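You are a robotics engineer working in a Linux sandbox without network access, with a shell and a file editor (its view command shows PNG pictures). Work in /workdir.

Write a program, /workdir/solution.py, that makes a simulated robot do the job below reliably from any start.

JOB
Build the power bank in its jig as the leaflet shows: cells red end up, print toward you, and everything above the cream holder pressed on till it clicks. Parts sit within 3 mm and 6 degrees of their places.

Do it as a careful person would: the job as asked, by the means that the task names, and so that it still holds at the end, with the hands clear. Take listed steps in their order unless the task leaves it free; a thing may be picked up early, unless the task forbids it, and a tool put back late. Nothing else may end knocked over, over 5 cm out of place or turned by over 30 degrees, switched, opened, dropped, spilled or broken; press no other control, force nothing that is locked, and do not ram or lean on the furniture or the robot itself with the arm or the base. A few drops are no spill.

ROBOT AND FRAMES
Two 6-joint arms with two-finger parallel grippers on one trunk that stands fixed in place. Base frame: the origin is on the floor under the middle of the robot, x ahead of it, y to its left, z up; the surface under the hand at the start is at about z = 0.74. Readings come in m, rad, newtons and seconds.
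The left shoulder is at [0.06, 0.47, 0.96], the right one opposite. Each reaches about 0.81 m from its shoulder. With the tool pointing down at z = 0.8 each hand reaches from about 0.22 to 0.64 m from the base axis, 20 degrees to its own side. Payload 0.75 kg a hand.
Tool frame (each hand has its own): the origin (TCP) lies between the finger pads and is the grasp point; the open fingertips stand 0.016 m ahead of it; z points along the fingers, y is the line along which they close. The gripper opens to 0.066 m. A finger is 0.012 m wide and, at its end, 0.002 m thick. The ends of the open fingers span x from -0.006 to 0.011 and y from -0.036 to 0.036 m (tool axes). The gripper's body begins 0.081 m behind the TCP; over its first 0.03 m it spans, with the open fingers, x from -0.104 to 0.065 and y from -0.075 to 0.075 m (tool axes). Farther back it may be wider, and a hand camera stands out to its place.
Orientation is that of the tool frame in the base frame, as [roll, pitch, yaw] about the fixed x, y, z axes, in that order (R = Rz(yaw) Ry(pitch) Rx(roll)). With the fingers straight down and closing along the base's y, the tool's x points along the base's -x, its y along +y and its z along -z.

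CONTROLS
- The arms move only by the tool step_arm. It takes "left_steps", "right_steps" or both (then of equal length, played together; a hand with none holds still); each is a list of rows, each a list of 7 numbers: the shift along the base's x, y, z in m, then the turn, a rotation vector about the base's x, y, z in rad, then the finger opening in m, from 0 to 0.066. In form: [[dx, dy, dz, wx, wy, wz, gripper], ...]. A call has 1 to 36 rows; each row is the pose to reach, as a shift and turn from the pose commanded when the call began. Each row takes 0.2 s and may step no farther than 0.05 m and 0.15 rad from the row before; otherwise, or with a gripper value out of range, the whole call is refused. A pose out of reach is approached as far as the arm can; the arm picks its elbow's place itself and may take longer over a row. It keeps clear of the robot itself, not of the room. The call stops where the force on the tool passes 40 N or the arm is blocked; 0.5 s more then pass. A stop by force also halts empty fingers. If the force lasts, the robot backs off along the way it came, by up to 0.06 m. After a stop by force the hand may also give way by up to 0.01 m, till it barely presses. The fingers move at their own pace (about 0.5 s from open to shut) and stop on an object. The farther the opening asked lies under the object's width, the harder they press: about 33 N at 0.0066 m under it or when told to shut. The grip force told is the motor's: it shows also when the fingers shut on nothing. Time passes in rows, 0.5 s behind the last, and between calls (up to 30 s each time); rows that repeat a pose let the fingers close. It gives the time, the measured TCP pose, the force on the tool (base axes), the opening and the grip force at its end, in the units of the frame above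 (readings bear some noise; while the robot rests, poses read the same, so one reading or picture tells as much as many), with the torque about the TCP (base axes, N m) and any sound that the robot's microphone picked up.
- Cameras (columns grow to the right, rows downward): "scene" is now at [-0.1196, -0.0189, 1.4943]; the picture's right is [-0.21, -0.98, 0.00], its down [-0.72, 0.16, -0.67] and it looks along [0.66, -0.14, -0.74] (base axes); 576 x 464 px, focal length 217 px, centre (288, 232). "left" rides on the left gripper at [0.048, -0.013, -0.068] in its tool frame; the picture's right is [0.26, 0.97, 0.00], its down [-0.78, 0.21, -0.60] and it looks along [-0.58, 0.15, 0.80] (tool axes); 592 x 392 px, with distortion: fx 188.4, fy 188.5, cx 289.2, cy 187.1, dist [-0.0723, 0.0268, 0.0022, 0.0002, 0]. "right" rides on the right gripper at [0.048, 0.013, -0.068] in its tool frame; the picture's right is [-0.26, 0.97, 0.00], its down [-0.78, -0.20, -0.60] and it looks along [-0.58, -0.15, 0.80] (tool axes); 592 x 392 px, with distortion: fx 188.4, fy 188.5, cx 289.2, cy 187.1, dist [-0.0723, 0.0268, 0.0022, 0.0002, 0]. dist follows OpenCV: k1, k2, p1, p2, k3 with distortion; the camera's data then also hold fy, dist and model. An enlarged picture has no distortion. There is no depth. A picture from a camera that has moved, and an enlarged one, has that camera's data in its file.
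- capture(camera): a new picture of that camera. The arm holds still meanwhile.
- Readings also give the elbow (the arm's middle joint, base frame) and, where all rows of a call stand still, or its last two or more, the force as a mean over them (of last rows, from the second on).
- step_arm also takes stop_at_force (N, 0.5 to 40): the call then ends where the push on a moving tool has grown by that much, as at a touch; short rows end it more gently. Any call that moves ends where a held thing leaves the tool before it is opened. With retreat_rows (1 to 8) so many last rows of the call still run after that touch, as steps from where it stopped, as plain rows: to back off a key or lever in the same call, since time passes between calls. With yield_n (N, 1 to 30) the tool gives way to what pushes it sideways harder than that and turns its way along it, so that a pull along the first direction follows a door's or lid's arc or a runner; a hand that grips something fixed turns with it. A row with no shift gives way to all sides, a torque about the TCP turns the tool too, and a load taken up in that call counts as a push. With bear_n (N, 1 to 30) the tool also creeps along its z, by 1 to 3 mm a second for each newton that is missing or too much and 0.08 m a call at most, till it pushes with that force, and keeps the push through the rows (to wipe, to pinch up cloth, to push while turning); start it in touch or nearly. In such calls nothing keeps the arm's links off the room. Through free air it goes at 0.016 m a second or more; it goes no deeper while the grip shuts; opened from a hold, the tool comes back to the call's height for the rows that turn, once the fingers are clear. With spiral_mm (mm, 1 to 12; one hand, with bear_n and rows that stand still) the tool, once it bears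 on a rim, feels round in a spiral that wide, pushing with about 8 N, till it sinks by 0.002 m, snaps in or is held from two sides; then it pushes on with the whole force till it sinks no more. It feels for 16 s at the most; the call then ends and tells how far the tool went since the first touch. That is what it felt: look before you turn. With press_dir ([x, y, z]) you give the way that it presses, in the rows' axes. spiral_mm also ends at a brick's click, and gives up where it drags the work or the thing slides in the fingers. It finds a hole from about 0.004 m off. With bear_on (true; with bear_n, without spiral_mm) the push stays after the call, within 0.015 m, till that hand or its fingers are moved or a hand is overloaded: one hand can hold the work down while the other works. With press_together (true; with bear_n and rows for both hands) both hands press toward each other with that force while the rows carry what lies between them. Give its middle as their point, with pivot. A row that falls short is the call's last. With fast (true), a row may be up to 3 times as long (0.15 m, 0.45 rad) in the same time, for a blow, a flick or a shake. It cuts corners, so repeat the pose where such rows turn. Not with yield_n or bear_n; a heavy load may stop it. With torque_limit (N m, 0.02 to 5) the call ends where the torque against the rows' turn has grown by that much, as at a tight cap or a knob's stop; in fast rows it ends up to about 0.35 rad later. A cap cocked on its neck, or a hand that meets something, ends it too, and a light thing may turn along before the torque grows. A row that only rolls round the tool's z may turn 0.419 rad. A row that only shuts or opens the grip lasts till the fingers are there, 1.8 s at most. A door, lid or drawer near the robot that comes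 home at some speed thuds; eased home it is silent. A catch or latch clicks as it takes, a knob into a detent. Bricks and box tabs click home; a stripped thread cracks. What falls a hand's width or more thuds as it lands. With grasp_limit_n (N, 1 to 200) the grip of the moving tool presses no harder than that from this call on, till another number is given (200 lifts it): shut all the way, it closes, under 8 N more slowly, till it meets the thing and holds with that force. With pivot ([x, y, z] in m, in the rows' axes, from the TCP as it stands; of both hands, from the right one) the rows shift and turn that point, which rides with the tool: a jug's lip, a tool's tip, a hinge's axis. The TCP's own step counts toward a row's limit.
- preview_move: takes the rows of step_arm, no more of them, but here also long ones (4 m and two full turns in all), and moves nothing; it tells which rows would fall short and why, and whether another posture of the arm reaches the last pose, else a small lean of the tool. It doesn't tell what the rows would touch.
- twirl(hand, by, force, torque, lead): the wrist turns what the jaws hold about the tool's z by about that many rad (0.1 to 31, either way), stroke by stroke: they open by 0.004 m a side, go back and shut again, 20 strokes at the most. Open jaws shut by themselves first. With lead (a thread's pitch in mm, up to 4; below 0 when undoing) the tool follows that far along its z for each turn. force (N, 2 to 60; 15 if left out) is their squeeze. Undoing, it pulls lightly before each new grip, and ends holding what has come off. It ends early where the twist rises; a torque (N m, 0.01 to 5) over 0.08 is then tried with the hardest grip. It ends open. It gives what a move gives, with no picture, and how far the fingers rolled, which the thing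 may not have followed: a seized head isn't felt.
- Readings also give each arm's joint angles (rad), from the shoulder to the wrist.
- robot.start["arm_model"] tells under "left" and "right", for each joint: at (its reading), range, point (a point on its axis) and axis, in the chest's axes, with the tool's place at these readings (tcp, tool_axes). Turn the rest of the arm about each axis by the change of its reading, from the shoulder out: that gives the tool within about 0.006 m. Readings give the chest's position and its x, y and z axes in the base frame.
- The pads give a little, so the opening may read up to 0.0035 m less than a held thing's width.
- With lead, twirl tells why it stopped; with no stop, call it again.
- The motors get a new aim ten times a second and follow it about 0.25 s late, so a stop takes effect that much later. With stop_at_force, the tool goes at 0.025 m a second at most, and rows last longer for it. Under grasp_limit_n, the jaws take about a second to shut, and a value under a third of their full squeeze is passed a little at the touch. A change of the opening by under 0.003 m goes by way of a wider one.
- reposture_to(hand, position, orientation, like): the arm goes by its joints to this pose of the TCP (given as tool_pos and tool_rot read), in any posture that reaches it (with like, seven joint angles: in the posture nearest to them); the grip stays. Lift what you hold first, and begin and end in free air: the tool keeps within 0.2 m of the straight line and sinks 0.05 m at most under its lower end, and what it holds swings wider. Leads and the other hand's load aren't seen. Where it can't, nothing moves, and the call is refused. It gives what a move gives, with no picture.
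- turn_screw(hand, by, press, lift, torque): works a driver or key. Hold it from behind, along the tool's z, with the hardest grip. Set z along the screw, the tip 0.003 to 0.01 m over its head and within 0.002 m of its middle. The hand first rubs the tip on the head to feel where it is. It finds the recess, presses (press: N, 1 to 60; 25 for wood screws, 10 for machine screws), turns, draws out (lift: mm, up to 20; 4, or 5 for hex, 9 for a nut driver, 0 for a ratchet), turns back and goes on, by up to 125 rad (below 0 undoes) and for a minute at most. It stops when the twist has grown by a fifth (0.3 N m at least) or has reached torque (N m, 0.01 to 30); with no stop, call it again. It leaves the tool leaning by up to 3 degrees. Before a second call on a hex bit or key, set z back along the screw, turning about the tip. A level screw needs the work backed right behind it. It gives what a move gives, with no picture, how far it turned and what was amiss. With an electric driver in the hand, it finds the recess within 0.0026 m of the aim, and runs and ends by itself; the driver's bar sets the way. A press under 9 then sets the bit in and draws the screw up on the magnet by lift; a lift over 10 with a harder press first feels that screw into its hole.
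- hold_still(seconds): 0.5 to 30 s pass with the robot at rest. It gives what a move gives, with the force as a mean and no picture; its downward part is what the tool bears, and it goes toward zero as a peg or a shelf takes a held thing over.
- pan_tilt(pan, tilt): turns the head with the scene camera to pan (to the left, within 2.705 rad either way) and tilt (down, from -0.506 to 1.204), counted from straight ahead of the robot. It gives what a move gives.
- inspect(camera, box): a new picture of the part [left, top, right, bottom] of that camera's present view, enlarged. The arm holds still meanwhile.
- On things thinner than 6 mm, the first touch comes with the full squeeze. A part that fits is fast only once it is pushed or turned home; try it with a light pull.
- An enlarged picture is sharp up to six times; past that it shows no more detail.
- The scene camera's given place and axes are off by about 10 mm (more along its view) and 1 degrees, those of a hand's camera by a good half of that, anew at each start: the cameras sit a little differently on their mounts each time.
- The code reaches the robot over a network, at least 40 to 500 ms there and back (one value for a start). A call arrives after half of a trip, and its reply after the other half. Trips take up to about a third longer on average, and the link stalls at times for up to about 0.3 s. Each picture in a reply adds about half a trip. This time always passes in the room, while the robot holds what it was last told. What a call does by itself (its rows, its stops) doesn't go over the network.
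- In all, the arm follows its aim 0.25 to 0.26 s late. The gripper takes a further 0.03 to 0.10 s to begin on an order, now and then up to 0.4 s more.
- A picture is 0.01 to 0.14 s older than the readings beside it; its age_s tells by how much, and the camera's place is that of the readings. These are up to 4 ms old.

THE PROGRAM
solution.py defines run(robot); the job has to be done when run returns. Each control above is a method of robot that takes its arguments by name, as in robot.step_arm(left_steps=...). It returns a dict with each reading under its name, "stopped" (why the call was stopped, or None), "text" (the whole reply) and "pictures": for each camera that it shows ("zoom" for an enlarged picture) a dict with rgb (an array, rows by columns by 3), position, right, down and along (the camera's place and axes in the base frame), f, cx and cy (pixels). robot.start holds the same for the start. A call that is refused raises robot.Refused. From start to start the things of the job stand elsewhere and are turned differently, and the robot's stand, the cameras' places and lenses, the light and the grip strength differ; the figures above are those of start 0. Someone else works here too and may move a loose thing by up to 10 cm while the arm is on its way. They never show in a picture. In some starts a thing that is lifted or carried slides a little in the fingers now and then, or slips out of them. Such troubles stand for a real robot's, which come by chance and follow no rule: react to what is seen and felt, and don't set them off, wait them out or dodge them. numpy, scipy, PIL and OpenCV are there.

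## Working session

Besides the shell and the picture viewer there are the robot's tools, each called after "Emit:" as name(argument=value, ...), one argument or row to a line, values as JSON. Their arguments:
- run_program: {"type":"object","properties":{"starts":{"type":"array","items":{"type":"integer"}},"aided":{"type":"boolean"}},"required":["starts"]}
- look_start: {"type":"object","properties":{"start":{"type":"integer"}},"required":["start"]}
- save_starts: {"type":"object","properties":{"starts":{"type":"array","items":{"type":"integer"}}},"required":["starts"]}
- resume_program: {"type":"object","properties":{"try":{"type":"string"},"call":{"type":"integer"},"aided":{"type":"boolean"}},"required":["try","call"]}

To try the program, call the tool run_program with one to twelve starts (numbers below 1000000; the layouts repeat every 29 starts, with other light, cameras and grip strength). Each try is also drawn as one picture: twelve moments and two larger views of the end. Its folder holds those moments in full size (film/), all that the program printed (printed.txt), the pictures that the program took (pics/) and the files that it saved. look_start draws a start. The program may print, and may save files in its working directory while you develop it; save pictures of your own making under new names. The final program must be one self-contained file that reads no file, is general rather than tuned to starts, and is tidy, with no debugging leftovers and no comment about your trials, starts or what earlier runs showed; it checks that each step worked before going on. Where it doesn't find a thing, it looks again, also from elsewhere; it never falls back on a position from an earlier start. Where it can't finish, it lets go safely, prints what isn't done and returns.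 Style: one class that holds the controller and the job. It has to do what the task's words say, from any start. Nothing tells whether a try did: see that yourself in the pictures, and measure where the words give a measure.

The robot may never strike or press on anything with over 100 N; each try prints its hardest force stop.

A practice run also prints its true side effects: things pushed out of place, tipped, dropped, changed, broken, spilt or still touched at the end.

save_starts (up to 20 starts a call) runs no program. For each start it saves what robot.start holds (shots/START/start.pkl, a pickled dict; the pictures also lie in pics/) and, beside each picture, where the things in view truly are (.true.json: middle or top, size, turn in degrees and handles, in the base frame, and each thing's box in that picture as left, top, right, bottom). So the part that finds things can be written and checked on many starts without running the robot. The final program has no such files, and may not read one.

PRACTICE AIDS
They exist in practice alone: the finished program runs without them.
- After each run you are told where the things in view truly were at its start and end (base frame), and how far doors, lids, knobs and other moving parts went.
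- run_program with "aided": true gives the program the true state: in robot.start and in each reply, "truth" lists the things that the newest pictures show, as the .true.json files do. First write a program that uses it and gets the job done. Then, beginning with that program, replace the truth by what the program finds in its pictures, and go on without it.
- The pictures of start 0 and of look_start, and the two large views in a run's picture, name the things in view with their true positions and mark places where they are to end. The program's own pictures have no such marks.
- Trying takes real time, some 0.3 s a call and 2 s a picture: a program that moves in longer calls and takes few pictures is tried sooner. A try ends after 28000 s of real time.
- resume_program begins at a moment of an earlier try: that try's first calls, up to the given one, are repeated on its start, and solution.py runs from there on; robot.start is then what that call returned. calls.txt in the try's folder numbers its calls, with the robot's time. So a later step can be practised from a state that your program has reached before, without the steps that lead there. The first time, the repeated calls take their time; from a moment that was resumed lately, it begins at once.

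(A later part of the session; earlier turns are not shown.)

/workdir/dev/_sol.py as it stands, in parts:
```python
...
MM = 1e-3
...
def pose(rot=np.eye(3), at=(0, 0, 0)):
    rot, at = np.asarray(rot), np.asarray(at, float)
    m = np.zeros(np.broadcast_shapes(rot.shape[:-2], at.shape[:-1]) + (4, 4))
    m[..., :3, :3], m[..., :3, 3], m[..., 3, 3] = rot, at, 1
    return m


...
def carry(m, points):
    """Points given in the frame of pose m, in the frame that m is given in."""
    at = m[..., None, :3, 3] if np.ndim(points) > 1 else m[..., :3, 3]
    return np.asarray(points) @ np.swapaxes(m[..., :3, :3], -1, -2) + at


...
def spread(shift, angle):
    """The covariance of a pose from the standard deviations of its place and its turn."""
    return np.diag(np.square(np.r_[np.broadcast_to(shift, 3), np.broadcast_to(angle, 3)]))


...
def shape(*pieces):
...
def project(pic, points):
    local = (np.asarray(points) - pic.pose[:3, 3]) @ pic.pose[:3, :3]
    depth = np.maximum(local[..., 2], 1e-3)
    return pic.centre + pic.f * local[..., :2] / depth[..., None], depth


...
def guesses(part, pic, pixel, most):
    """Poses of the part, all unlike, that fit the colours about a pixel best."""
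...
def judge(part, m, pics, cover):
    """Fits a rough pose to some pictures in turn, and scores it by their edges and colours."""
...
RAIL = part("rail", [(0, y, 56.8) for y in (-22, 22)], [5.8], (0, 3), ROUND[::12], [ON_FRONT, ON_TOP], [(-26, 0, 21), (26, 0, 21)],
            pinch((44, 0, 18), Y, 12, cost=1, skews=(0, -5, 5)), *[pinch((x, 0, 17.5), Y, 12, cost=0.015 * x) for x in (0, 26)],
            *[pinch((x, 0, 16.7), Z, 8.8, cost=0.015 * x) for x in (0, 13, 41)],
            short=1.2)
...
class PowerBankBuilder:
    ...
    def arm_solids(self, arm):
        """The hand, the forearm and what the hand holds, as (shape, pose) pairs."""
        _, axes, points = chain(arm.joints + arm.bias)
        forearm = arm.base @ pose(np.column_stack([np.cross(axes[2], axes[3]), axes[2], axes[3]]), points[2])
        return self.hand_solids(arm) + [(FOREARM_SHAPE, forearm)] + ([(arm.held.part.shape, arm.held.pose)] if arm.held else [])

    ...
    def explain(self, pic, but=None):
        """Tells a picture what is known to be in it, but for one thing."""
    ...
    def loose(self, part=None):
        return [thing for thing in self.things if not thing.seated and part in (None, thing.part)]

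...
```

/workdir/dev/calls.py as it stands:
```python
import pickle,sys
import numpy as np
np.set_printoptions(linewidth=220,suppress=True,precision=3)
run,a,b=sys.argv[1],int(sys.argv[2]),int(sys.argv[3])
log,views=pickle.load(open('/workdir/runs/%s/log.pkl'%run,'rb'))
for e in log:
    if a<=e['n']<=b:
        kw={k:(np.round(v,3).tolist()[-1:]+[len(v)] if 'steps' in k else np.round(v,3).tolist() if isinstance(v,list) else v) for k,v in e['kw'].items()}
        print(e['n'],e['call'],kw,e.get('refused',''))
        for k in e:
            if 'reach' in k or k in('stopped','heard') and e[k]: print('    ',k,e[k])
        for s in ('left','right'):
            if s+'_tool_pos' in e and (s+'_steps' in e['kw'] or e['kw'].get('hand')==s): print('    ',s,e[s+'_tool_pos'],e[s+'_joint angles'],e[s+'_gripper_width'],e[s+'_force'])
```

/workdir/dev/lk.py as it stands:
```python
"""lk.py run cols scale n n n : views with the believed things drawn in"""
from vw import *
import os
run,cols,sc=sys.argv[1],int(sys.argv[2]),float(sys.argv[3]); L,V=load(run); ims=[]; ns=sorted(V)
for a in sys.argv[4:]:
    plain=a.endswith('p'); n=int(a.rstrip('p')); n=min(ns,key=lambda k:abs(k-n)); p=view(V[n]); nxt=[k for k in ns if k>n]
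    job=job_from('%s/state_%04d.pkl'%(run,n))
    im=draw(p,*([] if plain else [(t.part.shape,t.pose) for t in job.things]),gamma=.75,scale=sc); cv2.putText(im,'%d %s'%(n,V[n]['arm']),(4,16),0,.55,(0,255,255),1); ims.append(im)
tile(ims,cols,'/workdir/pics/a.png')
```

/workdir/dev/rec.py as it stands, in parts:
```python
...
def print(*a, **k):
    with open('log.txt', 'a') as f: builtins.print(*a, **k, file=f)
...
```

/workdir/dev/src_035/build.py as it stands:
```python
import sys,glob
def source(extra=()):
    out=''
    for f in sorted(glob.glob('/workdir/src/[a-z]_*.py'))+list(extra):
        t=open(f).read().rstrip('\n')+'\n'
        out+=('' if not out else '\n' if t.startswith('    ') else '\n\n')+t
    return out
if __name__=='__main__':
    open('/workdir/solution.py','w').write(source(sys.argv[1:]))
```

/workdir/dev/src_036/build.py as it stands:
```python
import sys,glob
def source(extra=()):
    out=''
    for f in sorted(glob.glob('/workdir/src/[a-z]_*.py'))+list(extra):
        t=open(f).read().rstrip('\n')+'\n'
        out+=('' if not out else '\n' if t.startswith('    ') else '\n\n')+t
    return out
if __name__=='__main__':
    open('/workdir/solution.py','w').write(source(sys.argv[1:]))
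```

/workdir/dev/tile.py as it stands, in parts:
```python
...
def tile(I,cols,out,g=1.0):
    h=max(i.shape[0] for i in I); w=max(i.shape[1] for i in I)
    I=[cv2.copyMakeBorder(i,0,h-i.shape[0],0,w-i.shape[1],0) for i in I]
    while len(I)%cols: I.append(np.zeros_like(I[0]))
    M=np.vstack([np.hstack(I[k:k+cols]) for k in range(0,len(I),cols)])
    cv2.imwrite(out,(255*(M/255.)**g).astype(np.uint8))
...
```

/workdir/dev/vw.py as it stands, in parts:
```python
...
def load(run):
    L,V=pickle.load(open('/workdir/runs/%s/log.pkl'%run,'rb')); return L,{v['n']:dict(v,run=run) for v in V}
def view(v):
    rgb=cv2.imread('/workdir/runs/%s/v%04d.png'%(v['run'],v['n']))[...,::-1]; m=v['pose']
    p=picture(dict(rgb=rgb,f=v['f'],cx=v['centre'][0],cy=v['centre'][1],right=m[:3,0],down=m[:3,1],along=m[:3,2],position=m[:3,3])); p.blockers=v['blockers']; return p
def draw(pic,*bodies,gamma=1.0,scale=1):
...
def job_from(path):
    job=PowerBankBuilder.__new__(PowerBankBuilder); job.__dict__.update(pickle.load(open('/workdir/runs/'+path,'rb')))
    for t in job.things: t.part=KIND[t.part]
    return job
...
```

```bash
cd /workdir/runs; awk '/^== plug/{n++} n==1' 036_start13/log.txt | grep -v "far\|near\| at \|chart\|examined" | cut -c1-120 | head -44; cd ../dev; ./py lk.py 036_start13 3 0.75 948 949 962p 987 1001p 1055p
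```

```text
== plug [ 3.  0. 84.] call 920 real 1534 owed 0
  pick 2.0 right [ 0.     0.707 15.793] 0.016
   opening 15.1 for 16.0
   935 in hand 0.84/47 [0.  0.3 0.3] [-14.  -1.   2.] sd [0.2 0.3 0.8] [12.  8.  9.]
  move right seat 1.6
   lowest 0.0 [1.5 2.  2.5 3.  3.5 4.  4.5 5.  5.5]
REFUSED reposture_to it found no way there; nothing moved
REFUSED reposture_to it found no way there; nothing moved
   943 stack right 0.73/106 [-0.5 -1.2 -0.4] [-0.  1. -5.] sd [0.4 0.5 0.3] [5. 4. 2.]
   943   thing 0.82/45 [-0.1  0.1 -0. ] [6. 1. 0.] sd [0.3 0.2 0.6] [ 7. 14.  8.]
   944 stack left 0.72/164 [ 0.3 -1.   0.3] [-1. -3. -7.] sd [0.4 0.3 0.2] [4. 2. 2.]
   944   thing 0.82/37 [ 1.5 -0.4 -1.1] [-34. -84. -15.] sd [1.2 0.2 0.7] [ 9. 12. 13.]
   alight 952 0.8 [-0.4  0.8  4.4] [-2.   1.5  4.9]
    F 2.0 [-0.  -0.1 -0.1] [0.1, -1.1, 7.2]
    F 4.0 [ 0.1  0.4 -0.2] [-1.9, -2.5, 9.6]
    F 6.0 [ 0.3 -0.1 -0.5] [-1.8, -2.3, 11.7]
    F 8.0 [ 0.3 -0.3 -0.6] [6.5, 5.7, 14.2]
    F 10.0 [ 0.6 -1.9 -1.4] [-2.9, -6.2, 15.5]
    F 12.0 [ 0.7 -2.  -1.7] [7.4, 4.2, 19.6]
   jab 959 [1.4 1.2 8.5] [-5. 10. -5.]
   962 stack right 0.68/160 [-0.2  0.  -0.1] [-1. -1. -0.] sd [0.4 0.4 0.3] [4. 4. 2.]
   962   thing 0.88/42 [ -4.3 -17.3  -0.8] [ 23. 116. 151.] sd [0.6 0.5 1.2] [15. 30. 14.]
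   seated 0.88 [ -4.3 -17.3   2.2  22.5 115.6 150.6]
   965 stack left 0.73/215 [-0.3 -0.2  0.1] [-0. -1. -3.] sd [0.5 0.4 0.3] [4. 2. 2.]
   965   thing 0.74/53 [-0.2  0.4 -1.6] [-19. -74. -20.] sd [0.6 0.3 0.4] [14. 10.  9.]
   seated 0.74 [ -4.5 -16.9   0.6  -1.1  43.4 130.5]
Snag: the plug is not in its seat.
  pick 3.5 right [-0.     2.933 20.58 ] 0.016
   opening 15.0 for 16.0
   984 in hand 0.68/53 [1.1 0.6 1.1] [-42.  -5.   2.] sd [0.3 0.4 0.8] [11. 14. 15.]
  move right seat 0.5
   lowest 0.0 [7.1 7.6 8.1 8.4 8.4 8.4 8.4 8.4 8.4]
   989 stack right 0.60/65 [-0.4 -0.  -1.3] [-3. -1. -0.] sd [0.4 0.5 0.3] [4. 4. 3.]
   989   thing 0.77/50 [-0.1  0.  -0. ] [ 4.  1. -0.] sd [0.3 0.3 0.6] [ 7. 13. 10.]
   990 stack left 0.71/179 [-0.4 -0.8 -0.1] [-1. -2. -6.] sd [0.4 0.4 0.2] [4. 2. 2.]
   990   thing 0.46/51 [-0.1  0.5 -0.8] [-6. -2. -4.] sd [0.3 0.1 0.2] [ 6. 12.  8.]
   alight 996 1.0 [-0.   0.4  4.5] [ 1.3 -1.3 -0.1]
    F 2.0 [ 0.7 -1.6 -5.7] [0.6, 1.1, 5.6]
   jab 998 [-3.3  0.  -0.7] [-14.  -6.  -6.]
   1001 stack right 0.67/144 [ 0.1 -0.5  0.2] [ 0.  2. -2.] sd [0.4 0.5 0.3] [5. 4. 3.]
   1001   thing 0.89/42 [ 1.5 -0.2 -1.1] [-7.  7. 65.] sd [0.4 0.5 0.7] [17. 20. 17.]
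   seated 0.89 [ 1.5 -0.2 -1.1 -6.7  7.2 65.3]
   1006 stack right 0.80/156 [-1.   0.7  1.8] [-2. -1.  2.] sd [0.3 0.5 0.2] [4. 3. 3.]
   press plug [  5.  -0. 103.] tilt 33 roll 0
```

View /workdir/pics/a.png

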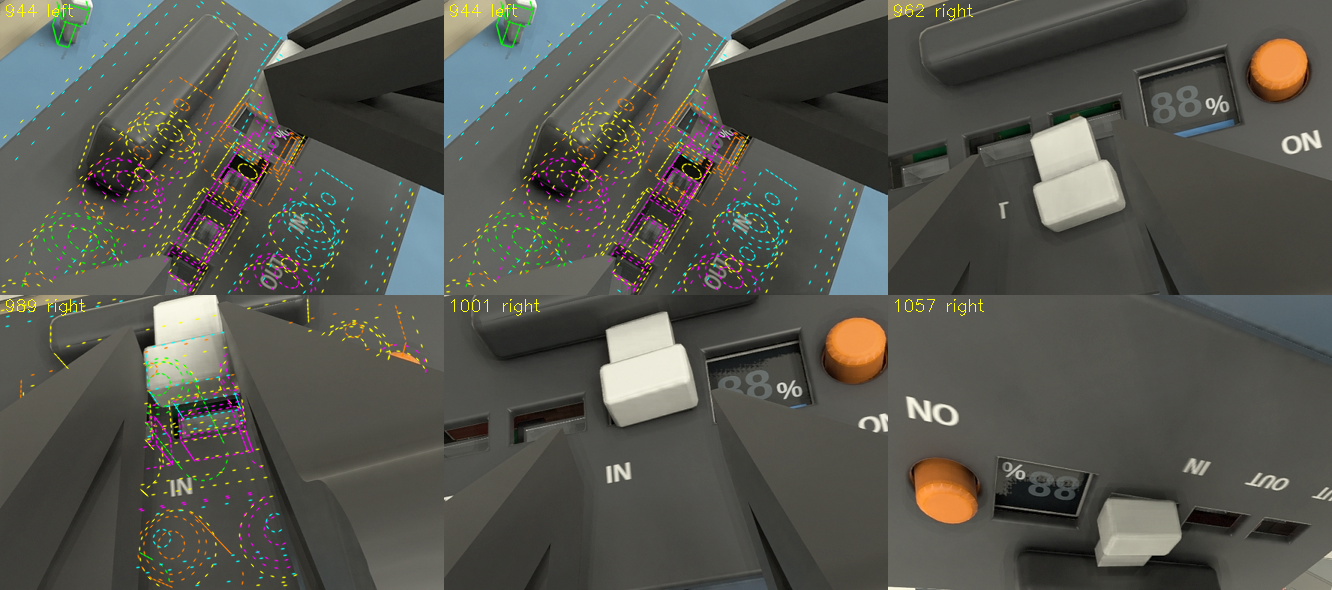

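```bash
cd /workdir/runs; cat > /tmp/p.py <<'EOF'
import re,glob
for f in sorted(glob.glob('/workdir/runs/03[56]_start*/log.txt')):
    t=open(f).read()
    if '== plug' not in t: continue
    t=t[t.index('== plug'):].split('== EXTRA')[0]
    L=t.split('\n'); seat=None
    for i,l in enumerate(L):
        if l.startswith('== plug'): seat=l.split('[')[1].split('.')[0]
        if 'lowest' in l:
            blk=[x for x in L[i+1:i+40] if 'REFUSED' not in x]
            th=[x for x in blk if ' thing ' in x][:2]; st=[x for x in blk if 'stack' in x][:2]
            se=next((x for x in blk if 'seated' in x),''); k=blk.index(se) if se else 0
            snd=''.join(x.split('heard')[1].strip()[0] for x in blk[:k] if 'SOUND' in x)
            g=lambda x:re.sub(r'\s+',' ',x.split('thing')[1].split('sd')[0])
            print(f.split('/')[3][1:].replace('_start','s'),seat,'|',re.sub(r'\s+',' ',st[1].split('stack')[1].split('[')[0])+'['+re.sub(r'\s+',' ',st[1].split('[')[1]),g(th[1]),'|',snd,re.sub(r'\s+',' ',se.replace('seated',''))[:32])
EOF
python3 /tmp/p.py; cd ../src; sed -n 95,156p c_zcolour.py; grep -n "def track" -A26 c_vision.py
```

```text
35s0 -37 |  left 0.67/186 [-2.2 2.8 6.9]   0.75/34 [-0.1 0.3 -0.7] [-2. -3. -3.]  | psps  0.65 [ -4.5 4.7 -1.1 315.8 -15.
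35s0 -37 |  left 0.43/222 [ 0.2 -0.8 0.6]   0.14/29 [ 0.3 -0.5 1. ] [ 2. 0. -1.]  | sp  0.82 [ 3.7 4.5 11.7 298.6 -30.2
35s0 -37 |  left 0.34/228 [-0.7 0.1 0.9]   0.68/41 [1.7 0.3 1.8] [ 20. -54. -21.]  | s  0.66 [ -1.4 0.7 5.4 -29.3 -45.3
35s10 -37 |  left 0.74/208 [-0.5 -0.2 -0.1]   0.73/32 [ 0.2 -0.2 0.9] [ 0. -4. -3.]  | s  0.96 [ 0.6 -0.2 0.9 40.7 21. -0
35s10  3 |  left 0.76/253 [-0.1 -0.3 0.3]   0.70/40 [ 2.9 -0.5 1.6] [ 70. -58. -17.]  | s  0.91 [ 0.3 0.3 -0.5 18.6 30. 3.
35s10 -17 |  left 0.67/247 [-0.1 0.3 -0. ]   0.68/54 [-0.1 -0. -0.2] [ 4. -6. 1.]  |   0.80 [ -0.1 -0.3 3. 32.8 -17.2 
35s12 -37 |  left 0.73/181 [ 1.3 -1.8 -0.7]   0.67/34 [ 0. -0. 0.2] [ 0. 0. -2.]  | s  0.96 [ -0.5 0.5 3.3 -4.9 -16.5 
35s12  3 |  left 0.66/169 [-0.1 -1. 0. ]   0.59/36 [-0.1 0.3 -1.4] [-4. -6. -1.]  | s  0.96 [ 0.1 -0.3 0.5 2.7 3.8 -0.
35s12 -17 |  left 0.61/286 [ 0.2 -1.5 -0.1]   0.55/44 [-0.1 0.2 -1. ] [1. 4. 3.]  | s  0.95 [ 0.3 0.5 0.5 -0.1 14. -2.
35s14 -37 |  left 0.73/281 [ 0.5 -2.2 -0.4]   0.62/60 [ 1.7 -0.3 -1.9] [-106. -10. 23.]  |   0.69 [ -1.5 -0.1 4.7 31. 363.3 
35s14 -37 |  left 0.72/220 [ 1.2 -1.9 -0.7]   0.73/50 [ 1. 1.7 -0.2] [ 19. -81. -0.]  | s  0.83 [-1.2 0.2 4.5 7. 86.9 -8.6
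35s14  3 |  left 0.71/211 [ 0.4 -1. -1. ]   0.65/32 [ 0. -0.1 0.5] [ 1. 1. -1.]  | s  0.95 [ 0.1 0.1 0.5 -1.5 -6.8 -2
35s14 -17 |  left 0.62/290 [ 0.1 -2. -0.6]   0.64/44 [-0. 0.2 -1.2] [ -3. -10. -3.]  |   0.94 [ -0. -0.1 2.8 9.3 -10. -3
35s2 -37 |  left 0.66/172 [-0.2 -0.5 0.5]   0.63/36 [-0.1 0.6 -1.1] [-6. -1. -2.]  | s  0.91 [-0.2 -0.1 0.9 8.6 -9.8 12
35s2  3 |  left 0.69/262 [0.1 0.2 0.1]   0.66/43 [-0. 0.1 -0.6] [-2. -1. -2.]  | sp  0.94 [ 0.5 0. 1.4 33.2 13.1 14.
35s2 -17 |  left 0.70/253 [ 0.3 -0.9 0.1]   0.67/53 [-1.9 0.4 -0.7] [-1. 3. 1.]  |   0.80 [-0.1 -0.2 4.6 35.1 2.3 3.
35s4 -37 |  left 0.75/169 [ 2.1 -0.6 1. ]   0.67/40 [-0.1 0.4 -0.7] [ 1. 3. -6.]  | s  0.98 [ -0.2 0.4 4. 20.3 -10.2 6
35s4  3 |  left 0.63/221 [0.7 0.1 1.2]   0.79/47 [0.4 0.5 0.3] [-54. -80. -37.]  |   0.83 [ 0.9 -0. 3.8 15.2 62.4 14
35s4 -17 |  left 0.65/278 [ 1. -0.5 1.4]   0.80/59 [-2.5 0.4 -0.7] [ 7. 7. -10.]  | ps  0.89 [ 0.1 -0.4 2.6 27.2 15.3 1
35s5 -37 |  left 0.71/205 [-0.7 0.1 -0.8]   0.63/42 [ 0.1 -0.1 0.6] [-3. -0. 1.]  | s  0.98 [ 0.2 0.2 0.5 6.2 -6.1 -4.
35s5  3 |  left 0.78/231 [-0.3 -0.7 -0.2]   0.52/43 [-0.1 0.3 -0.6] [-1. -3. 0.]  | s  0.96 [ 0.2 -0.2 1.1 -5.1 8. -5.
35s5 -17 |  left 0.74/264 [-0.2 -1.1 0. ]   0.65/37 [ 0.2 -0.7 1. ] [-3. -3. -2.]  | sp  0.87 [ 0.2 -0.2 0.5 0.6 14.6 2.
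35s6 -37 |  left 0.73/174 [-1.4 -0. -0.7]   0.75/36 [ 0. -0. 0.3] [-0. 1. -2.]  | sp  0.93 [ 0.2 -0.4 0.8 40.3 1.6 22
35s6  3 |  left 0.71/171 [ 0.1 -1.5 -0.4]   0.75/47 [ 0.8 0.3 -0.8] [ 7. -102. -8.]  | s  0.71 [ 0.8 0.3 3.5 -13.7 59.8 -
35s6 -17 |  left 0.70/248 [-0.5 -0.8 -0.2]   0.73/54 [ 0.5 0.6 -0.3] [-44. -56. 34.]  |   0.78 [ -0.9 -0.1 4.5 22.6 75.6 
35s7 -37 |  left 0.78/166 [-1.2 0.1 -0.2]   0.71/41 [ 1.7 1.3 -0.8] [ 56. -143. -59.]  | s  0.83 [-0. -0.3 0.3 12. 16.5 22.
35s7  3 |  left 0.71/198 [-0.8 -0.8 -0.7]   0.66/39 [ 0.1 -0.1 0.4] [ 1. -1. 0.]  | s  0.97 [ 0.8 -0.3 1.4 30.8 31.5 1
35s7 -17 |  left 0.65/258 [-0.3 0.1 -0.4]   0.68/69 [ 0.8 -0.3 0.1] [ 5. -7. 0.]  |  
35s7 -17 |  left 0.71/275 [-0.3 -0.8 -0.3]   0.67/48 [ 1.9 -0.3 0.7] [ 21. -108. -19.]  | p  0.87 [ 0.1 -0.1 3.3 9.3 37.1 5.
35s8 -37 |  left 0.72/174 [ 0.5 -0.7 -0.3]   0.75/46 [-0.1 0.1 -0.4] [-9. -3. -2.]  | s  0.96 [ 0.3 -0.3 0.6 13.3 3.2 16
35s8  3 |  left 0.77/204 [ 0.2 -0.9 0.2]   0.68/44 [ 0.2 0.7 -1. ] [ 27. -60. -8.]  | s  0.78 [ 0.4 -0.2 -0.3 5.6 12.4 -
35s8 -17 |  left 0.71/296 [-0.2 -1.1 0.2]   0.75/47 [ 0.8 0.8 -0.8] [ 13. -99. -26.]  |   0.79 [ 0.3 0. 2.6 19.2 41. -31.
36s1  3 |  left 0.70/162 [ 1. -1. 0.8]   0.66/46 [ 1.2 -0.6 -0.5] [-120. -49. -35.]  | s  0.82 [ 0.4 -0. 0.8 49.5 31.6 11
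36s1 -37 |  left 0.72/212 [ 0.1 -0.7 0.8]   0.75/33 [-0.1 0.2 0.1] [-2. -1. -3.]  | ssp  0.88 [ 0.1 0.4 3.5 4.4 -8.8 3.9
36s1 -17 |  left 0.66/284 [-0.3 0. 0.6]   0.60/47 [-0. 0.1 0.2] [ 3. -1. -1.]  | sp  0.95 [ 0.1 -0. 3.1 16.6 -3.4 -6
36s13  3 |  left 0.72/164 [ 0.3 -1. 0.3]   0.82/37 [ 1.5 -0.4 -1.1] [-34. -84. -15.]  |   0.88 [ -4.3 -17.3 2.2 22.5 115.
36s13  3 |  left 0.71/179 [-0.4 -0.8 -0.1]   0.46/51 [-0.1 0.5 -0.8] [-6. -2. -4.]  |   0.89 [ 1.5 -0.2 -1.1 -6.7 7.2 6
36s13 -37 |  left 0.76/166 [1.2 0.1 0.1]   0.78/36 [ 0.4 -1.2 2.1] [ 2. -2. -0.]  | ss  0.91 [ 0.5 0.2 0.8 17.4 12.3 12
36s13 -17 |  left 0.58/223 [ 1. -1.4 0.2]   0.69/46 [ 0.9 0.8 -0.5] [-46. -65. 21.]  | s  0.74 [ 0.2 -0.1 2.9 10.2 88.1 -
36s14  3 |  left 0.82/223 [-0.6 -0.5 -0.4]   0.64/32 [0. 0. 0.2] [-0. -2. -2.]  | s  0.96 [ 0.2 -0.1 1.2 5.6 10.3 3.
36s14 -37 |  left 0.81/241 [-0.7 -0.1 -0.4]   0.69/48 [-0.1 0.5 -1.2] [-3. -6. -7.]  | s  0.95 [ 0.4 0.2 0.8 28.2 22.1 1.
36s14 -17 |  left 0.66/320 [-0.2 -1.2 -0.1]   0.66/55 [ 1. 0.8 -1.3] [ 34. -88. -14.]  |   0.83 [ -1.5 0.3 4.5 -5.1 -20.1 
36s15  3 |  left 0.79/209 [-0.9 -1.4 -0. ]   0.72/37 [ 1.4 0.4 -0.4] [-42. -77. 4.]  | s  0.85 [ 0.5 0. 1.1 15.6 61.7 -5.
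36s15 -37 |  left 0.85/189 [ 0.5 -1.1 -0.2]   0.64/41 [ 0.3 -0.9 2.1] [-0. -2. 2.]  | s  0.98 [ 0.3 -0.1 0.8 24.9 11. 9.
36s15 -17 |  left 0.77/226 [-0.2 -1.3 0.4]   0.75/48 [ 1.7 0.4 -1.2] [ 10. -98. -22.]  |   0.92 [ 0.3 -0.1 2.7 22.9 18.9 -
36s16  3 |  left 0.73/174 [-0.5 -0.8 -0.3]   0.68/38 [-0.3 0.3 -0.8] [-2. 0. 2.]  | s  0.90 [ 0.9 -0.1 0.9 10.6 30. 3.
36s16 -37 |  left 0.72/238 [-0.2 -0.6 -0.2]   0.67/51 [0.1 0.1 0. ] [-3. -3. -4.]  | s  0.76 [ 0.1 -0.1 0.5 8.4 33.9 -7
36s16 -17 |  left 0.66/199 [-2.3 -1.6 0.8]   0.65/34 [-0.8 0.7 -1. ] [-81. -6. 16.]  |   0.78 [ 0.1 -0.3 4.6 36. -69. 18
36s18  3 |  left 0.79/182 [ 0.3 -1.1 0.4]   0.71/40 [ 0. -0. 0.1] [ 1. -0. -0.]  | sp  0.86 [ 0.2 0.1 2. 0.4 1.4 -11.8
36s18 -37 |  left 0.71/179 [-0.4 -1.1 -0.3]   0.80/35 [ 0.2 -0.3 0.5] [-1. -1. -1.]  | s  0.85 [-0.3 0.4 1.4 33.6 -4.8 -4
36s18 -17 |  left 0.68/271 [-0. -1.2 0.2]   0.64/48 [ 0.4 -0.2 0.1] [-3. -5. -3.]  |   0.82 [ 0.1 0. 2.9 23.6 55.9 -46
36s4  3 |  left 0.77/182 [ 0.2 -0.3 0.8]   0.76/33 [ 0.1 -0.4 1.4] [ 3. -1. -1.]  | p  0.94 [ -0.6 0.2 1. 4.4 -17.6 -4
36s4 -37 |  left 0.76/195 [1.1 0.2 0.5]   0.74/42 [-0.4 0.6 0.7] [-54. -91. -19.]  |   0.62 [ 0.2 -0.1 3.4 0.2 46.6 -1
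36s4 -37 |  left 0.76/220 [0.2 0.3 0.9]   0.62/56 [ 0.7 -0.4 -0.5] [-57. -61. -25.]  |   0.80 [ 0.8 -0. 3.6 19.2 98.6 1.
36s4 -17 |  left 0.71/222 [ 0.2 -0.3 0.4]   0.77/39 [-1.1 0.3 -0.3] [ 5. 4. -4.]  |   0.86 [ 0.1 -0.1 1.6 18.3 11.1 7
36s6  3 |  left 0.58/260 [0.5 2.4 0.6]   0.00/0 [0. 0. 0.] [0. 0. 0.]  | s  0.96 [ 0.5 -0.3 1.6 19.8 18.7 -
36s6 -37 |  left 0.75/230 [ 0.3 -0.1 -0.2]   0.65/49 [ 0.1 -0.1 -0.4] [-3. -1. 1.]  | s  0.94 [ 0.2 0. 1. 12.9 1.9 15.8]
36s6 -17 |  left 0.66/246 [ 0.8 0. -1. ]   0.71/33 [-0.5 -0.9 0.5] [-47. 12. 10.]  | sp  0.85 [ 0.2 -0.5 2.4 31.3 -3.3 4
    shown = np.maximum(evidence(pic, grid.pixels, grid.like)[..., COLOURS.index(colour)], 0) * grid.near
    blur = cv2.GaussianBlur(shown, (0, 0), 0.1 * size * sharp, borderType=cv2.BORDER_CONSTANT)
    for spot in tried:
        blur[np.linalg.norm(grid.spots - spot, axis=2) < 0.5 * size + 0.01] = 0
    at = np.unravel_index(blur.argmax(), blur.shape)
    return blur[at], pic, grid.pixels[at], grid.spots[at]


def guesses(part, pic, pixel, most):
    """Poses of the part, all unlike, that fit the colours about a pixel best."""
    poses = laid(part, part.attitudes, pic, pixel)
    step = part.size.max() / 24 * pic.f / project(pic, poses[0, :3, 3])[1]
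    fine = np.moveaxis(np.mgrid[-62:62, -62:62][::-1], 0, -1) / 2 + 0.25
    maps = evidence(pic, pixel + step * fine).reshape(62, 2, 62, 2, -1).mean((1, 3))
    shifts = np.mgrid[-10:11, -10:11].reshape(2, -1).T
    scores, best = np.zeros(len(poses)), np.zeros((len(poses), 2))
    for i, m in enumerate(poses):
        pixels, colours, shares = showing(part, m, pic, False)
        col, row = np.clip(((pixels - pixel) / step + 31).astype(int), 10, 51).T
        table = shares @ maps.take(((row * 62 + col) * len(COLOURS) + colours)[:, None] + shifts @ [1, 62] * len(COLOURS))
        scores[i], best[i] = table.max(), shifts[table.argmax()]
    poses, kept = laid(part, part.attitudes, pic, pixel + step * best), []
    for i in np.argsort(-scores):
        if len(kept) < most and scores[i] > max(0.5 * scores.max(), 0.1) and (apart(part, poses[i], poses[kept]) > 20 * DEG).all():
            kept.append(i)
    return poses[kept]


def judge(part, m, pics, cover):
    """Fits a rough pose to some pictures in turn, and scores it by their edges and colours."""
    scores, weights = [0], [0.02]
    cover = about(cover, m, carry(m, part.middle))
    for pic in pics:
        found = locate(part.shape, m, pic, cover, 500)
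        colour, seen = agreement(part, found.seems, pic)
        if seen > 0.15 and found.seen:
            weights.append(min(seen, 0.6) * (1 if pic.name == "scene" else 2))
            scores.append(found.match + colour / max(seen, 0.6) ** 0.5 - halo(part, found.seems, pic))
            if found.match > 0.4:
                m, cover = found.pose, found.cover + spread(0.3 * MM, 0.01)
    score = np.average(scores, weights=weights) - 0.3 * (part.name == "board" and m[2, 2] < 0)
    return Record(part=part, pose=m, cover=cover, score=score, seen=sum(weights), mishaps=0, seated=False, faced=False)


def identify(part, pics, pixel):
    """The part's best pose at a pixel of the first picture."""
    cover = spread([0.04 * part.size.max() + MM] * 2 + [3 * MM], [0.08, 0.08, 0.1])
    options = [judge(part, m, pics, cover) for m in guesses(part, pics[0], pixel, 6 if pics[0].name == "scene" else 12)]
    best = max(options, key=lambda option: option.score, default=Record(part=part, score=-np.inf))
    if options and len(part.turns) == 1:
        options.append(judge(part, best.pose @ HALF_TURN, pics, spread(MM, 0.03)))
    return max(options, key=lambda option: option.score, default=best)


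def face_colours(pic, m, points, normal):
    """The colours at points of a face of something at pose m, if the picture shows them well."""
    points, eye = carry(m, points), pic.pose[:3, 3]
    pixels = project(pic, points)[0]
    seen = in_view(pic, pixels) & (unit(eye - points) @ m[:3, :3] @ normal > 0.3) & ~hidden(points, eye, pic.blockers)
    return lookup(pic.smooth, pixels[seen]) + 8 if seen.mean() > 0.6 else None


198:def track(body, start, pic, cover, *doubts):
199-    """Like locate, but while the shape is not plainly there, it looks farther afield by these shifts and turns."""
200-    best = locate(body, start, pic, cover)
201-    for doubt in doubts:
202-        if best.match < 0.62:
203-            found = locate(body, start, pic, cover + about(spread(*doubt), start, carry(start, body.middle)), 8000)
204-            if found.match > max(best.match + 0.1, 0.55) and found.seen > 0.6 * best.seen:
205-                best = found
206-    return best
```

```bash
cd /workdir/src; sed -n 1,94p c_zcolour.py; grep -n "^def \|^    \"\"\"" b_shapes.py c_vision.py a_pose.py | grep "def " | sed 's/.*def //' | tr '\n' ' '; grep -n "def distances" -A16 b_shapes.py; grep -n "def placed" -A14 b_shapes.py
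```

```text
# ---------------------------------------------------------------- colours

def likeness(rgb):
    """How likely each paint is to look like these white-balanced colours."""
    logs = np.log(rgb + 8)[..., None, :]
    tint, light = logs[..., ::2] - logs[..., 1:2], logs.mean(-1)
    pale, full, width, dark, bright = PAINTS[:, :2], PAINTS[:, 2:4], *PAINTS[:, 4:].T
    length = np.linalg.norm(full - pale, axis=1)
    along = np.clip(((tint - pale) * (full - pale)).sum(-1) / length ** 2, 0, 1)
    off = np.square(tint - pale - along[..., None] * (full - pale)).sum(-1) / width ** 2 + np.square((light - np.clip(light, dark, bright)) / 0.1)
    return (1 + off / 8) ** -5 / (2.5 * width * (length + 2.5 * width) * (bright - dark + 0.25))


def expect(pic, body, m, anything=False):
    """Marks the colours that a known shape gives to the picture."""
    extra = {each.colour for each in body.patches} - {None}
    for piece, corners in zip(body.solids, carry(m, body.corners)):
        depth = (corners - pic.pose[:3, 3]) @ pic.pose[:3, 2] - 0.01
        front, behind = corners[depth > 0], corners[depth <= 0]
        if len(front):
            share = depth[depth > 0, None] / (depth[depth > 0, None] - depth[depth <= 0])
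            cuts = front[:, None] + share[..., None] * (behind - front[:, None])
            pixels = project(pic, np.vstack([front, cuts.reshape(-1, 3)]))[0]
            names = COLOURS if anything else {piece.colour} | extra
            names = set(names).union(*[MAY_LOOK.get(name, ()) for name in names])
            hull = cv2.convexHull(pixels.astype(np.int32))
            mask = cv2.polylines(cv2.fillConvexPoly(np.zeros_like(pic.expected), hull, 1), [hull], True, 1, 5)
            pic.expected |= mask * np.uint16(sum(1 << COLOURS.index(name) for name in names))


def evidence(pic, pixels, like=None):
    """For each paint, from 1 where a pixel shows it unexpectedly to below 0 where it shows the bare mat or table."""
    like = likeness(lookup(pic.smooth, pixels) * pic.gain) if like is None else like
    col, row = np.moveaxis(np.clip(pixels.round().astype(int), 0, pic.size - 1), -1, 0)
    known = (pic.expected[row, col][..., None] >> np.arange(len(COLOURS), dtype=np.uint16)) & 1
    share = like * np.where(known, WONT, RARITY)
    share /= share.sum(-1, keepdims=True) + 0.15
    return (np.minimum((share * (1 - known)) @ KINSHIP, 1) - 0.6 * share[..., :2].sum(-1, keepdims=True)) * in_view(pic, pixels, 0)[..., None]


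def showing(part, m, pic, blocked=True):
    """The pixels and colours of the part's surface in a picture, and the share of its usual size that each stands for."""
    skin, eye = part.skin, carry(inverse(m), pic.pose[:3, 3])
    facing = (unit(eye - skin.points) * skin.normals).sum(1)
    index = np.flatnonzero(facing > 0.1)
    index = index[~hidden(skin.points[index] + 0.2 * MM * skin.normals[index], eye, part.shape.inner)]
    if blocked:
        index = index[~hidden(carry(m, skin.points[index]), pic.pose[:3, 3], pic.blockers)]
    return project(pic, carry(m, skin.points[index]))[0], skin.colours[index], facing[index] * 4 / len(skin.points)


def agreement(part, m, pic):
    """How well the picture's colours bear out the part at this pose (about 1 at best), and how much of it is in view."""
    pixels, colours, shares = showing(part, m, pic)
    if not len(shares):
        return 0.0, 0.0
    return float(evidence(pic, pixels)[np.arange(len(shares)), colours] @ shares), float(in_view(pic, pixels) @ shares)


def halo(part, m, pic):
    """The share of the picture just outside the part's outline that shows some bright thing not accounted for."""
    pixels, depth = project(pic, carry(m, part.points))
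    hull = cv2.convexHull(pixels.astype(np.float32))[:, 0]
    ends = np.vstack([hull, hull[:1]])
    lengths = np.r_[0, np.cumsum(np.linalg.norm(np.diff(ends, axis=0), axis=1))]
    rim = np.transpose([np.interp(np.arange(60) / 60 * lengths[-1], lengths, column) for column in ends.T])
    outward = unit((np.roll(rim, -1, 0) - np.roll(rim, 1, 0))[:, ::-1] * [1, -1])
    return float(np.maximum(evidence(pic, rim + outward * (2 + 1.5 * MM * pic.f / depth.mean()))[:, BRIGHT].max(1), 0).mean())


def ground(points):
    """The height of the mat or the table under each point."""
    mat = MAT.corners[0, :, :2]
    return TABLE * ((points[..., :2] < mat.min(0)) | (points[..., :2] > mat.max(0))).any(-1)


def laid(part, attitudes, pic, pixels):
    """The part lying in these attitudes with its middle at these pixels."""
    points = carry(attitudes, part.points) - carry(attitudes, part.middle)[:, None]
    middles = ray_to_level(pic, pixels, TABLE / 2 - points[..., 2].min(1))
    for _ in range(2):
        middles = ray_to_level(pic, pixels, (ground(middles[:, None] + points) - points[..., 2]).max(1))
    return shifted(attitudes, middles - carry(attitudes, part.middle))


def apart(part, a, b):
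    """The least angle between two poses of a part, given that it looks alike after its turns."""
    return np.arccos(np.clip((((a @ part.turns)[..., :3, :3] * b[..., None, :3, :3]).sum((-1, -2)).max(-1) - 1) / 2, -1, 1))


def blob(grid, colour, size, tried):
    """The strongest patch of a colour and size in a picture's grid, away from the places already tried."""
    pic = grid.pic
    sharp = pic.f / np.median(project(pic, grid.spots[::20, ::20])[1])
count(length, step): samples(points, tangent, n1, n2, radius=0.0, side=0.0): line(a, b, n1, n2, radius=0.0, side=0.0): ring(x, y, z, radius, axial, radial, rounding=0.0): solid(corners, colour, rounding=0.0): around(middle, width): both_sides(near, far): spans_of(*spans): patch(x, y, z, colour, round_one=False): box(x, y, z, colour, rounding=0.0): rod(x, y, z, diameter, colour, rounding=0.0, ends=(-1, 1)): bore(x, y, z, diameter, facing=1): disc(z, diameter, colour): window(x, y, z, width, depth, facing=1, colour=None): shape(*pieces): surface(body, n): joined(*bodies): placed(*bodies): distances(points, solids, cap=25 * MM): hidden(points, eye, planes): picture(data): project(pic, points): in_view(pic, pixels, border=2): ray_to_level(pic, pixels, z): lookup(image, pixels): edge_points(body, eye): outline(body, m, pic): edge_strength(pic, tensor, nx, ny): edge_candidates(pic, seen, reach): nearest_edges(offsets, weights, expected, width): illusion(body, m, pic): fit(body, start, pic, cover, slack=3 * MM, anchor=None): edge_maps(pic, shrink): search(body, start, pic, cover, tries=1500): locate(body, start, pic, cover, tries=1500): track(body, start, pic, cover, *doubts): unit(v): turn(rotvec): pose(rot=np.eye(3), at=(0, 0, 0)): inverse(m): carry(m, points): shifted(m, by): nudged(m, step): offset(a, b): box_corners(middle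, half): spread(shift, angle): about(cover, m, centre): turned(cover, rot): 174:def distances(points, solids, cap=25 * MM):
175-    """How far each point is at least from the solids (negative inside), up to cap."""
176-    flat = points.reshape(-1, 3).astype(np.float32)
177-    out = np.full(len(flat), cap, np.float32)
178-    order = np.flatnonzero(flat[:, 2] < solids.high[:, 2].max(initial=-1) + cap)
179-    order = order[np.argsort(flat[order, 0])]
180-    x, y, z = columns = np.ascontiguousarray(flat[order].T)
181-    for planes, low, high in zip(solids.planes.astype(np.float32), solids.low - cap, solids.high + cap):
182-        span = slice(*np.searchsorted(x, np.float32([low[0], high[0]])))
183-        near = span.start + np.flatnonzero((y[span] > low[1]) & (y[span] < high[1]) & (z[span] > low[2]) & (z[span] < high[2]))
184-        if len(near):
185-            depth = (planes[:, :3] @ columns[:, near] + planes[:, 3:]).max(0)
186-            out[order[near]] = np.minimum(out[order[near]], depth)
187-    return out.reshape(points.shape[:-1])
188-
189-
190-def hidden(points, eye, planes):
163:def placed(*bodies):
164-    """The solids of some (shape, pose) pairs, with the boxes that bound them."""
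165-    planes, corners = [np.zeros((0, FACES, 4))], [np.zeros((0, 2 * FACES, 3))]
166-    for body, m in bodies:
167-        normals = body.planes[..., :3] @ m[:3, :3].T
168-        planes.append(np.dstack([normals, body.planes[..., 3] - normals @ m[:3, 3]]))
169-        corners.append(carry(m, body.corners))
170-    corners = np.vstack(corners)
171-    return Record(planes=np.vstack(planes), low=corners.min(1), high=corners.max(1))
172-
173-
174-def distances(points, solids, cap=25 * MM):
175-    """How far each point is at least from the solids (negative inside), up to cap."""
176-    flat = points.reshape(-1, 3).astype(np.float32)
177-    out = np.full(len(flat), cap, np.float32)
```

```bash
cd /workdir/dev; ./py lk.py 036_start17 3 0.75 591 600 ; cp ../pics/a.png ../pics/b.png; ./py lk.py 036_start11 3 0.75 622 625 627 ; ./py -c "
import cv2,numpy as np
a=cv2.imread('/workdir/pics/a.png');b=cv2.imread('/workdir/pics/b.png');w=max(a.shape[1],b.shape[1])
p=lambda i:np.pad(i,((0,0),(0,w-i.shape[1]),(0,0)))
cv2.imwrite('/workdir/pics/a.png',np.vstack([p(b),p(a)]))"; grep -n "REFUSED\|fell short" ../runs/036_start11/log.txt | head -20; ./py calls.py 036_start11 120 128 | cut -c1-260
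```

```text
72:Snag: the left arm fell short.
84:REFUSED reposture_to it found no way there; nothing moved
85:REFUSED reposture_to it found no way there; nothing moved
103:Snag: the left arm fell short.
133:REFUSED reposture_to it found no way there; nothing moved
151:Snag: the left arm fell short.
197:REFUSED reposture_to it found no way there; nothing moved
198:REFUSED reposture_to it found no way there; nothing moved
296:REFUSED reposture_to it found no way there; nothing moved
297:REFUSED reposture_to it found no way there; nothing moved
120 reposture_to {'hand': 'left', 'position': [0.41, 0.289, 0.948], 'orientation': [1.966, 1.317, 0.872], 'like': [0.021, 0.234, 0.0, 2.461, -1.143, -1.269, 0.171]} 
     left [0.4099, 0.2895, 0.9379] [0.019, 0.257, 0.0, 2.459, -1.152, -1.258, 0.178] 0.0169 [4.8, 0.6, -5.2]
121 reposture_to {'hand': 'left', 'position': [0.239, -0.019, 0.957], 'orientation': [1.721, 1.385, 0.101], 'like': [0.994, 0.418, 0.0, 2.125, -0.728, -1.07, 0.201]} 
     left [0.2367, -0.0153, 0.9468] [0.993, 0.424, 0.0, 2.14, -0.733, -1.063, 0.194] 0.0169 [-2.7, 4.8, 1.9]
122 reposture_to {'hand': 'left', 'position': [0.242, -0.02, 0.849], 'orientation': [2.744, 1.378, 1.108], 'like': [0.988, 0.667, 0.0, 2.063, -0.733, -1.073, 0.2]} 
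     left [0.2378, -0.0165, 0.8403] [0.991, 0.674, 0.0, 2.075, -0.74, -1.065, 0.199] 0.0169 [-3.0, 3.8, 3.4]
123 step_arm {'left_steps': [[0.002, -0.001, -0.021, -0.003, -0.004, 0.005, 0.0], 4]} 
     left hand out of reach, approached as far as the arm can row 2 (row 2: the arm would meet the robot's body; short by 0.004 m and 0.0 rad)
     left [0.238, -0.0169, 0.8368] [0.991, 0.684, 0.0, 2.072, -0.738, -1.07, 0.199] 0.0169 [-2.4, 2.9, 3.9]
124 step_arm {'right_steps': [[0.003, -0.0, 0.02, 0.0, 0.001, 0.0, 0.023], 4]} 
     right [0.3175, -0.5104, 1.1598] [-0.152, -0.429, 0.0, 1.674, -0.005, 1.66, -0.003] 0.023 [-4.5, -1.5, -6.1]
125 step_arm {'left_steps': [[-0.003, 0.002, 0.026, 0.0, -0.002, -0.006, 0.0], 4]} 
     left [0.2362, -0.0155, 0.855] [0.991, 0.623, 0.0, 2.094, -0.756, -1.042, 0.22] 0.0169 [2.4, -4.4, -6.9]
126 reposture_to {'hand': 'left', 'position': [0.243, -0.016, 0.846], 'orientation': [2.789, 1.361, 0.88], 'like': [0.884, 0.718, 0.0, 1.911, -1.171, -1.134, 0.405]} 
     left [0.2392, -0.0129, 0.8375] [0.887, 0.724, 0.0, 1.925, -1.169, -1.124, 0.398] 0.0169 [-3.8, 3.3, 3.1]
127 step_arm {'left_steps': [[0.002, -0.001, -0.02, -0.006, -0.003, 0.006, 0.0], 4]} 
     left [0.2399, -0.0131, 0.8173] [0.887, 0.785, 0.0, 1.904, -1.15, -1.141, 0.358] 0.0169 [-3.1, 2.8, 3.9]
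128 step_arm {'left_steps': [[0.0, -0.0, -0.009, -0.0, 0.001, 0.0, 0.0], 6]} 
     left [0.2409, -0.0142, 0.8121] [0.887, 0.808, 0.0, 1.89, -1.145, -1.152, 0.346] 0.0169 [-3.7, 4.5, 6.8]
```

View /workdir/pics/a.png

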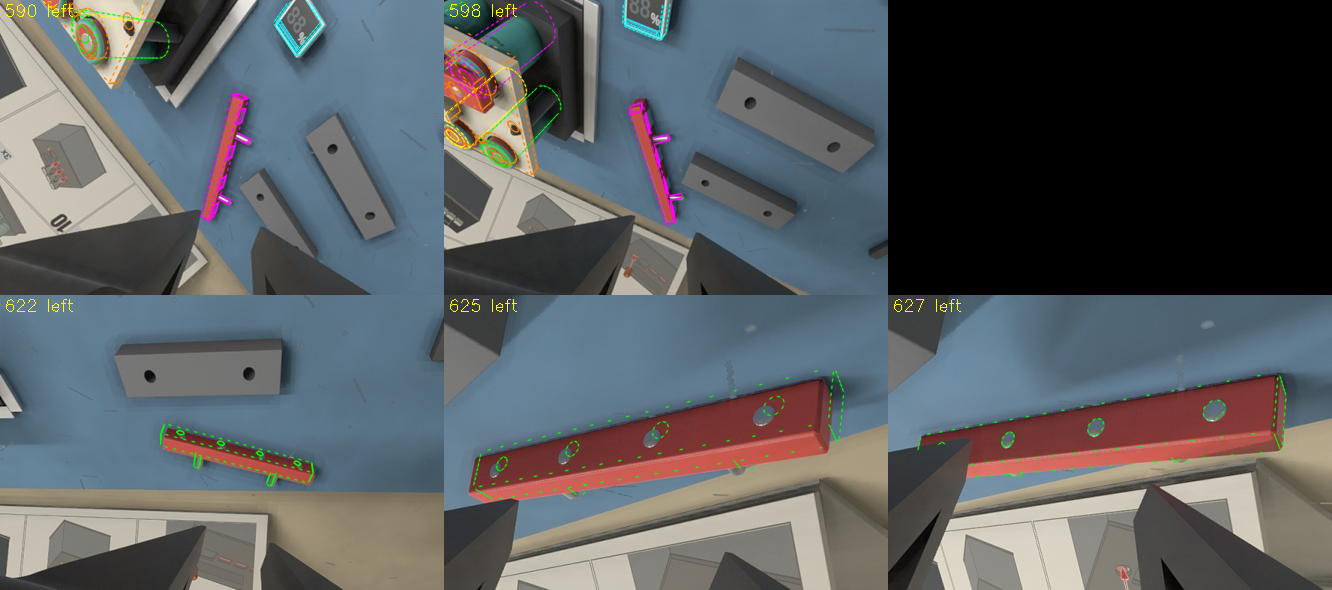

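```bash
cd /workdir/dev; cat vw.py; cat > /tmp/r.py <<'EOF'
from vw import *
import _sol
run='036_start17'; L,V=load(run)
job=job_from('%s/state_0590.pkl'%run); p=view(V[590])
t=[t for t in job.loose(RAIL)][0]
print('before',t.pose.round(3))
p.hands=[b for a in job.arms for b in job.arm_solids(a)[:1 if a.name=='left' else 3]]; p.name='left'
job.explain(p,t)
mid=carry(t.pose,RAIL.middle)
ims=[]
r=judge(RAIL,t.pose,[p],spread(3*MM,.06)); print('judge',r.score,np.degrees(np.arccos(r.pose[2,2])),carry(r.pose,RAIL.points)[:,2].min())
ims.append(draw(p,(RAIL.shape,r.pose),gamma=.75,scale=2)[250:700,350:800])
for m in guesses(RAIL,p,project(p,mid)[0],12):
    r=judge(RAIL,m,[p],spread([5*MM,5*MM,3*MM],[.08,.08,.1])); print('%.2f'%r.score,np.degrees(np.arccos([m[2,2],r.pose[2,2]])).round(),(carry(r.pose,RAIL.points)[:,2].min()*1e3).round(1),r.pose[:3,2].round(2))
    ims.append(draw(p,(RAIL.shape,r.pose),gamma=.75,scale=2)[250:700,350:800])
tile(ims[:6],3,'/workdir/pics/a.png')
EOF
cd ../src; python3 build.py; cd ../dev; ./py /tmp/r.py; grep -n "def fit" -A44 ../src/c_vision.py
```

```text
from sol import *
import pickle
from tile import tile
np.set_printoptions(linewidth=220,suppress=True,precision=2)
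KIND={p.name:p for p in PARTS}
def load(run):
    L,V=pickle.load(open('/workdir/runs/%s/log.pkl'%run,'rb')); return L,{v['n']:dict(v,run=run) for v in V}
def view(v):
    rgb=cv2.imread('/workdir/runs/%s/v%04d.png'%(v['run'],v['n']))[...,::-1]; m=v['pose']
    p=picture(dict(rgb=rgb,f=v['f'],cx=v['centre'][0],cy=v['centre'][1],right=m[:3,0],down=m[:3,1],along=m[:3,2],position=m[:3,3])); p.blockers=v['blockers']; return p
def draw(pic,*bodies,gamma=1.0,scale=1):
    im=(255*(pic.rgb[...,::-1]/255.)**gamma).astype(np.uint8); im=cv2.resize(im,None,fx=scale,fy=scale,interpolation=cv2.INTER_CUBIC)
    cols=[(0,255,255),(255,0,255),(0,255,0),(255,255,0),(0,128,255)]
    for k,(b,m) in enumerate(bodies):
        o=outline(b,m,pic)
        for p,n in zip(o.pixels,o.normals):
            t=np.array([n[1],-n[0]])*1.5; p=(p+.5)*scale-.5
            cv2.line(im,tuple(((p-t)*16).astype(int)),tuple(((p+t)*16).astype(int)),cols[k%5],1,cv2.LINE_AA,4)
    return im
def job_from(path):
    job=PowerBankBuilder.__new__(PowerBankBuilder); job.__dict__.update(pickle.load(open('/workdir/runs/'+path,'rb')))
    for t in job.things: t.part=KIND[t.part]
    return job
def full_view(run,V,n):
    """a stored picture as look() gave it, and the job at that time"""
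    job=job_from('%s/state_%04d.pkl'%(run,n)); p=view(V[n]); arm=next((a for a in job.arms if a.name==V[n]['arm']),None)
    p.hands=[b for a in job.arms for b in job.arm_solids(a)[:1 if a is arm else 3]]; p.name=V[n]['arm'] or 'scene'; p.n=n
    return p,job
before [[-0.52  0.05  0.85 -0.14]
 [ 0.85  0.01  0.52  0.03]
 [ 0.02  1.   -0.04  0.  ]
 [ 0.    0.    0.    1.  ]]
judge 1.2206670771250554 91.80496988658548 -0.005805968957942913
1.47 [90. 69.] -2.9 [0.8  0.49 0.35]
1.02 [0. 5.] -2.5 [-0.03  0.08  1.  ]
1.30 [ 90. 108.] -4.2 [-0.81 -0.49 -0.31]
0.72 [180. 180.] 0.0 [ 0.  0. -1.]
108:def fit(body, start, pic, cover, slack=3 * MM, anchor=None):
109-    """Refines a shape's pose until its edges lie on those of the picture.
110-
111-    cover is the covariance of the anchor pose (the start, if none is given); slack is how far off
112-    the start may be. The result holds the pose as it seems, and what follows for the true pose."""
113-    anchor = start if anchor is None else anchor
114-    m, prior = start, np.linalg.inv(cover + illusion(body, anchor, pic))
115-    for reach in (slack, slack / 2, min(slack / 4, 0.6 * MM)):
116-        seen = outline(body, m, pic)
117-        if len(seen.index) < 6:
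118-            return Record(pose=anchor, seems=anchor, match=0.0, cover=cover, seen=0)
119-        pixels = max(reach * pic.f / np.median(seen.depth), 1.6)
120-        candidates = edge_candidates(pic, seen, int(min(1.5 * pixels + 2, 45)))
121-        for narrow in (1.0, 0.7, 0.5, 0.4):
122-            points = carry(m, seen.local)
123-            now, depth = project(pic, points)
124-            moved = ((now - seen.pixels) * seen.normals).sum(1)
125-            width = max(narrow * pixels, 0.8)
126-            found, sure = nearest_edges(*candidates, moved, width)
127-            miss = found - moved
128-            slant = ((now - pic.centre) / pic.f * seen.normals).sum(1)
129-            pull = np.c_[seen.normals, -slant] @ pic.pose[:3, :3].T * (pic.f / depth)[:, None]
130-            rows = np.c_[pull, np.cross(points - m[:3, 3], pull)]
131-            noise = 0.5 ** 2 + (0.12 * MM * pic.f / depth) ** 2
132-            weight = sure * np.where(seen.rim, 1, 0.5) / (1 + (miss / width) ** 2) ** 2 / noise / max(1, len(miss) / 60)
133-            information = prior + rows.T @ (rows * weight[:, None])
134-            m = nudged(m, np.linalg.solve(information, prior @ offset(m, anchor) + rows.T @ (weight * miss)))
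135-    share = cover @ prior
136-    return Record(pose=nudged(anchor, share @ offset(anchor, m)), seems=m, seen=len(miss),
137-                  match=float(np.mean(np.minimum(2 * sure, 1) * np.exp(-0.125 * miss ** 2 / noise))),
138-                  cover=cover - share @ cover + share @ np.linalg.inv(information) @ share.T)
139-
140-
141-def edge_maps(pic, shrink):
142-    """Edge sureness in eight directions, at 1 / shrink of the picture's size."""
143-    if not pic.maps:
144-        angles = np.arange(8, dtype=np.float32) * np.float32(np.pi / 8)
145-        pic.maps[1] = [edge_strength(pic, pic.tensor, np.cos(a), np.sin(a))[1] for a in angles]
146-    if shrink not in pic.maps:
147-        kernel = np.ones((shrink | 1, shrink | 1), np.uint8)
148-        maps = np.array([cv2.blur(cv2.dilate(m, kernel), kernel.shape)[::shrink, ::shrink] for m in pic.maps[1]])
149-        pic.maps[shrink] = np.pad(maps, ((0, 0), (1, 1), (1, 1)), constant_values=0.2)
150-    return pic.maps[shrink]
151-
152-
```

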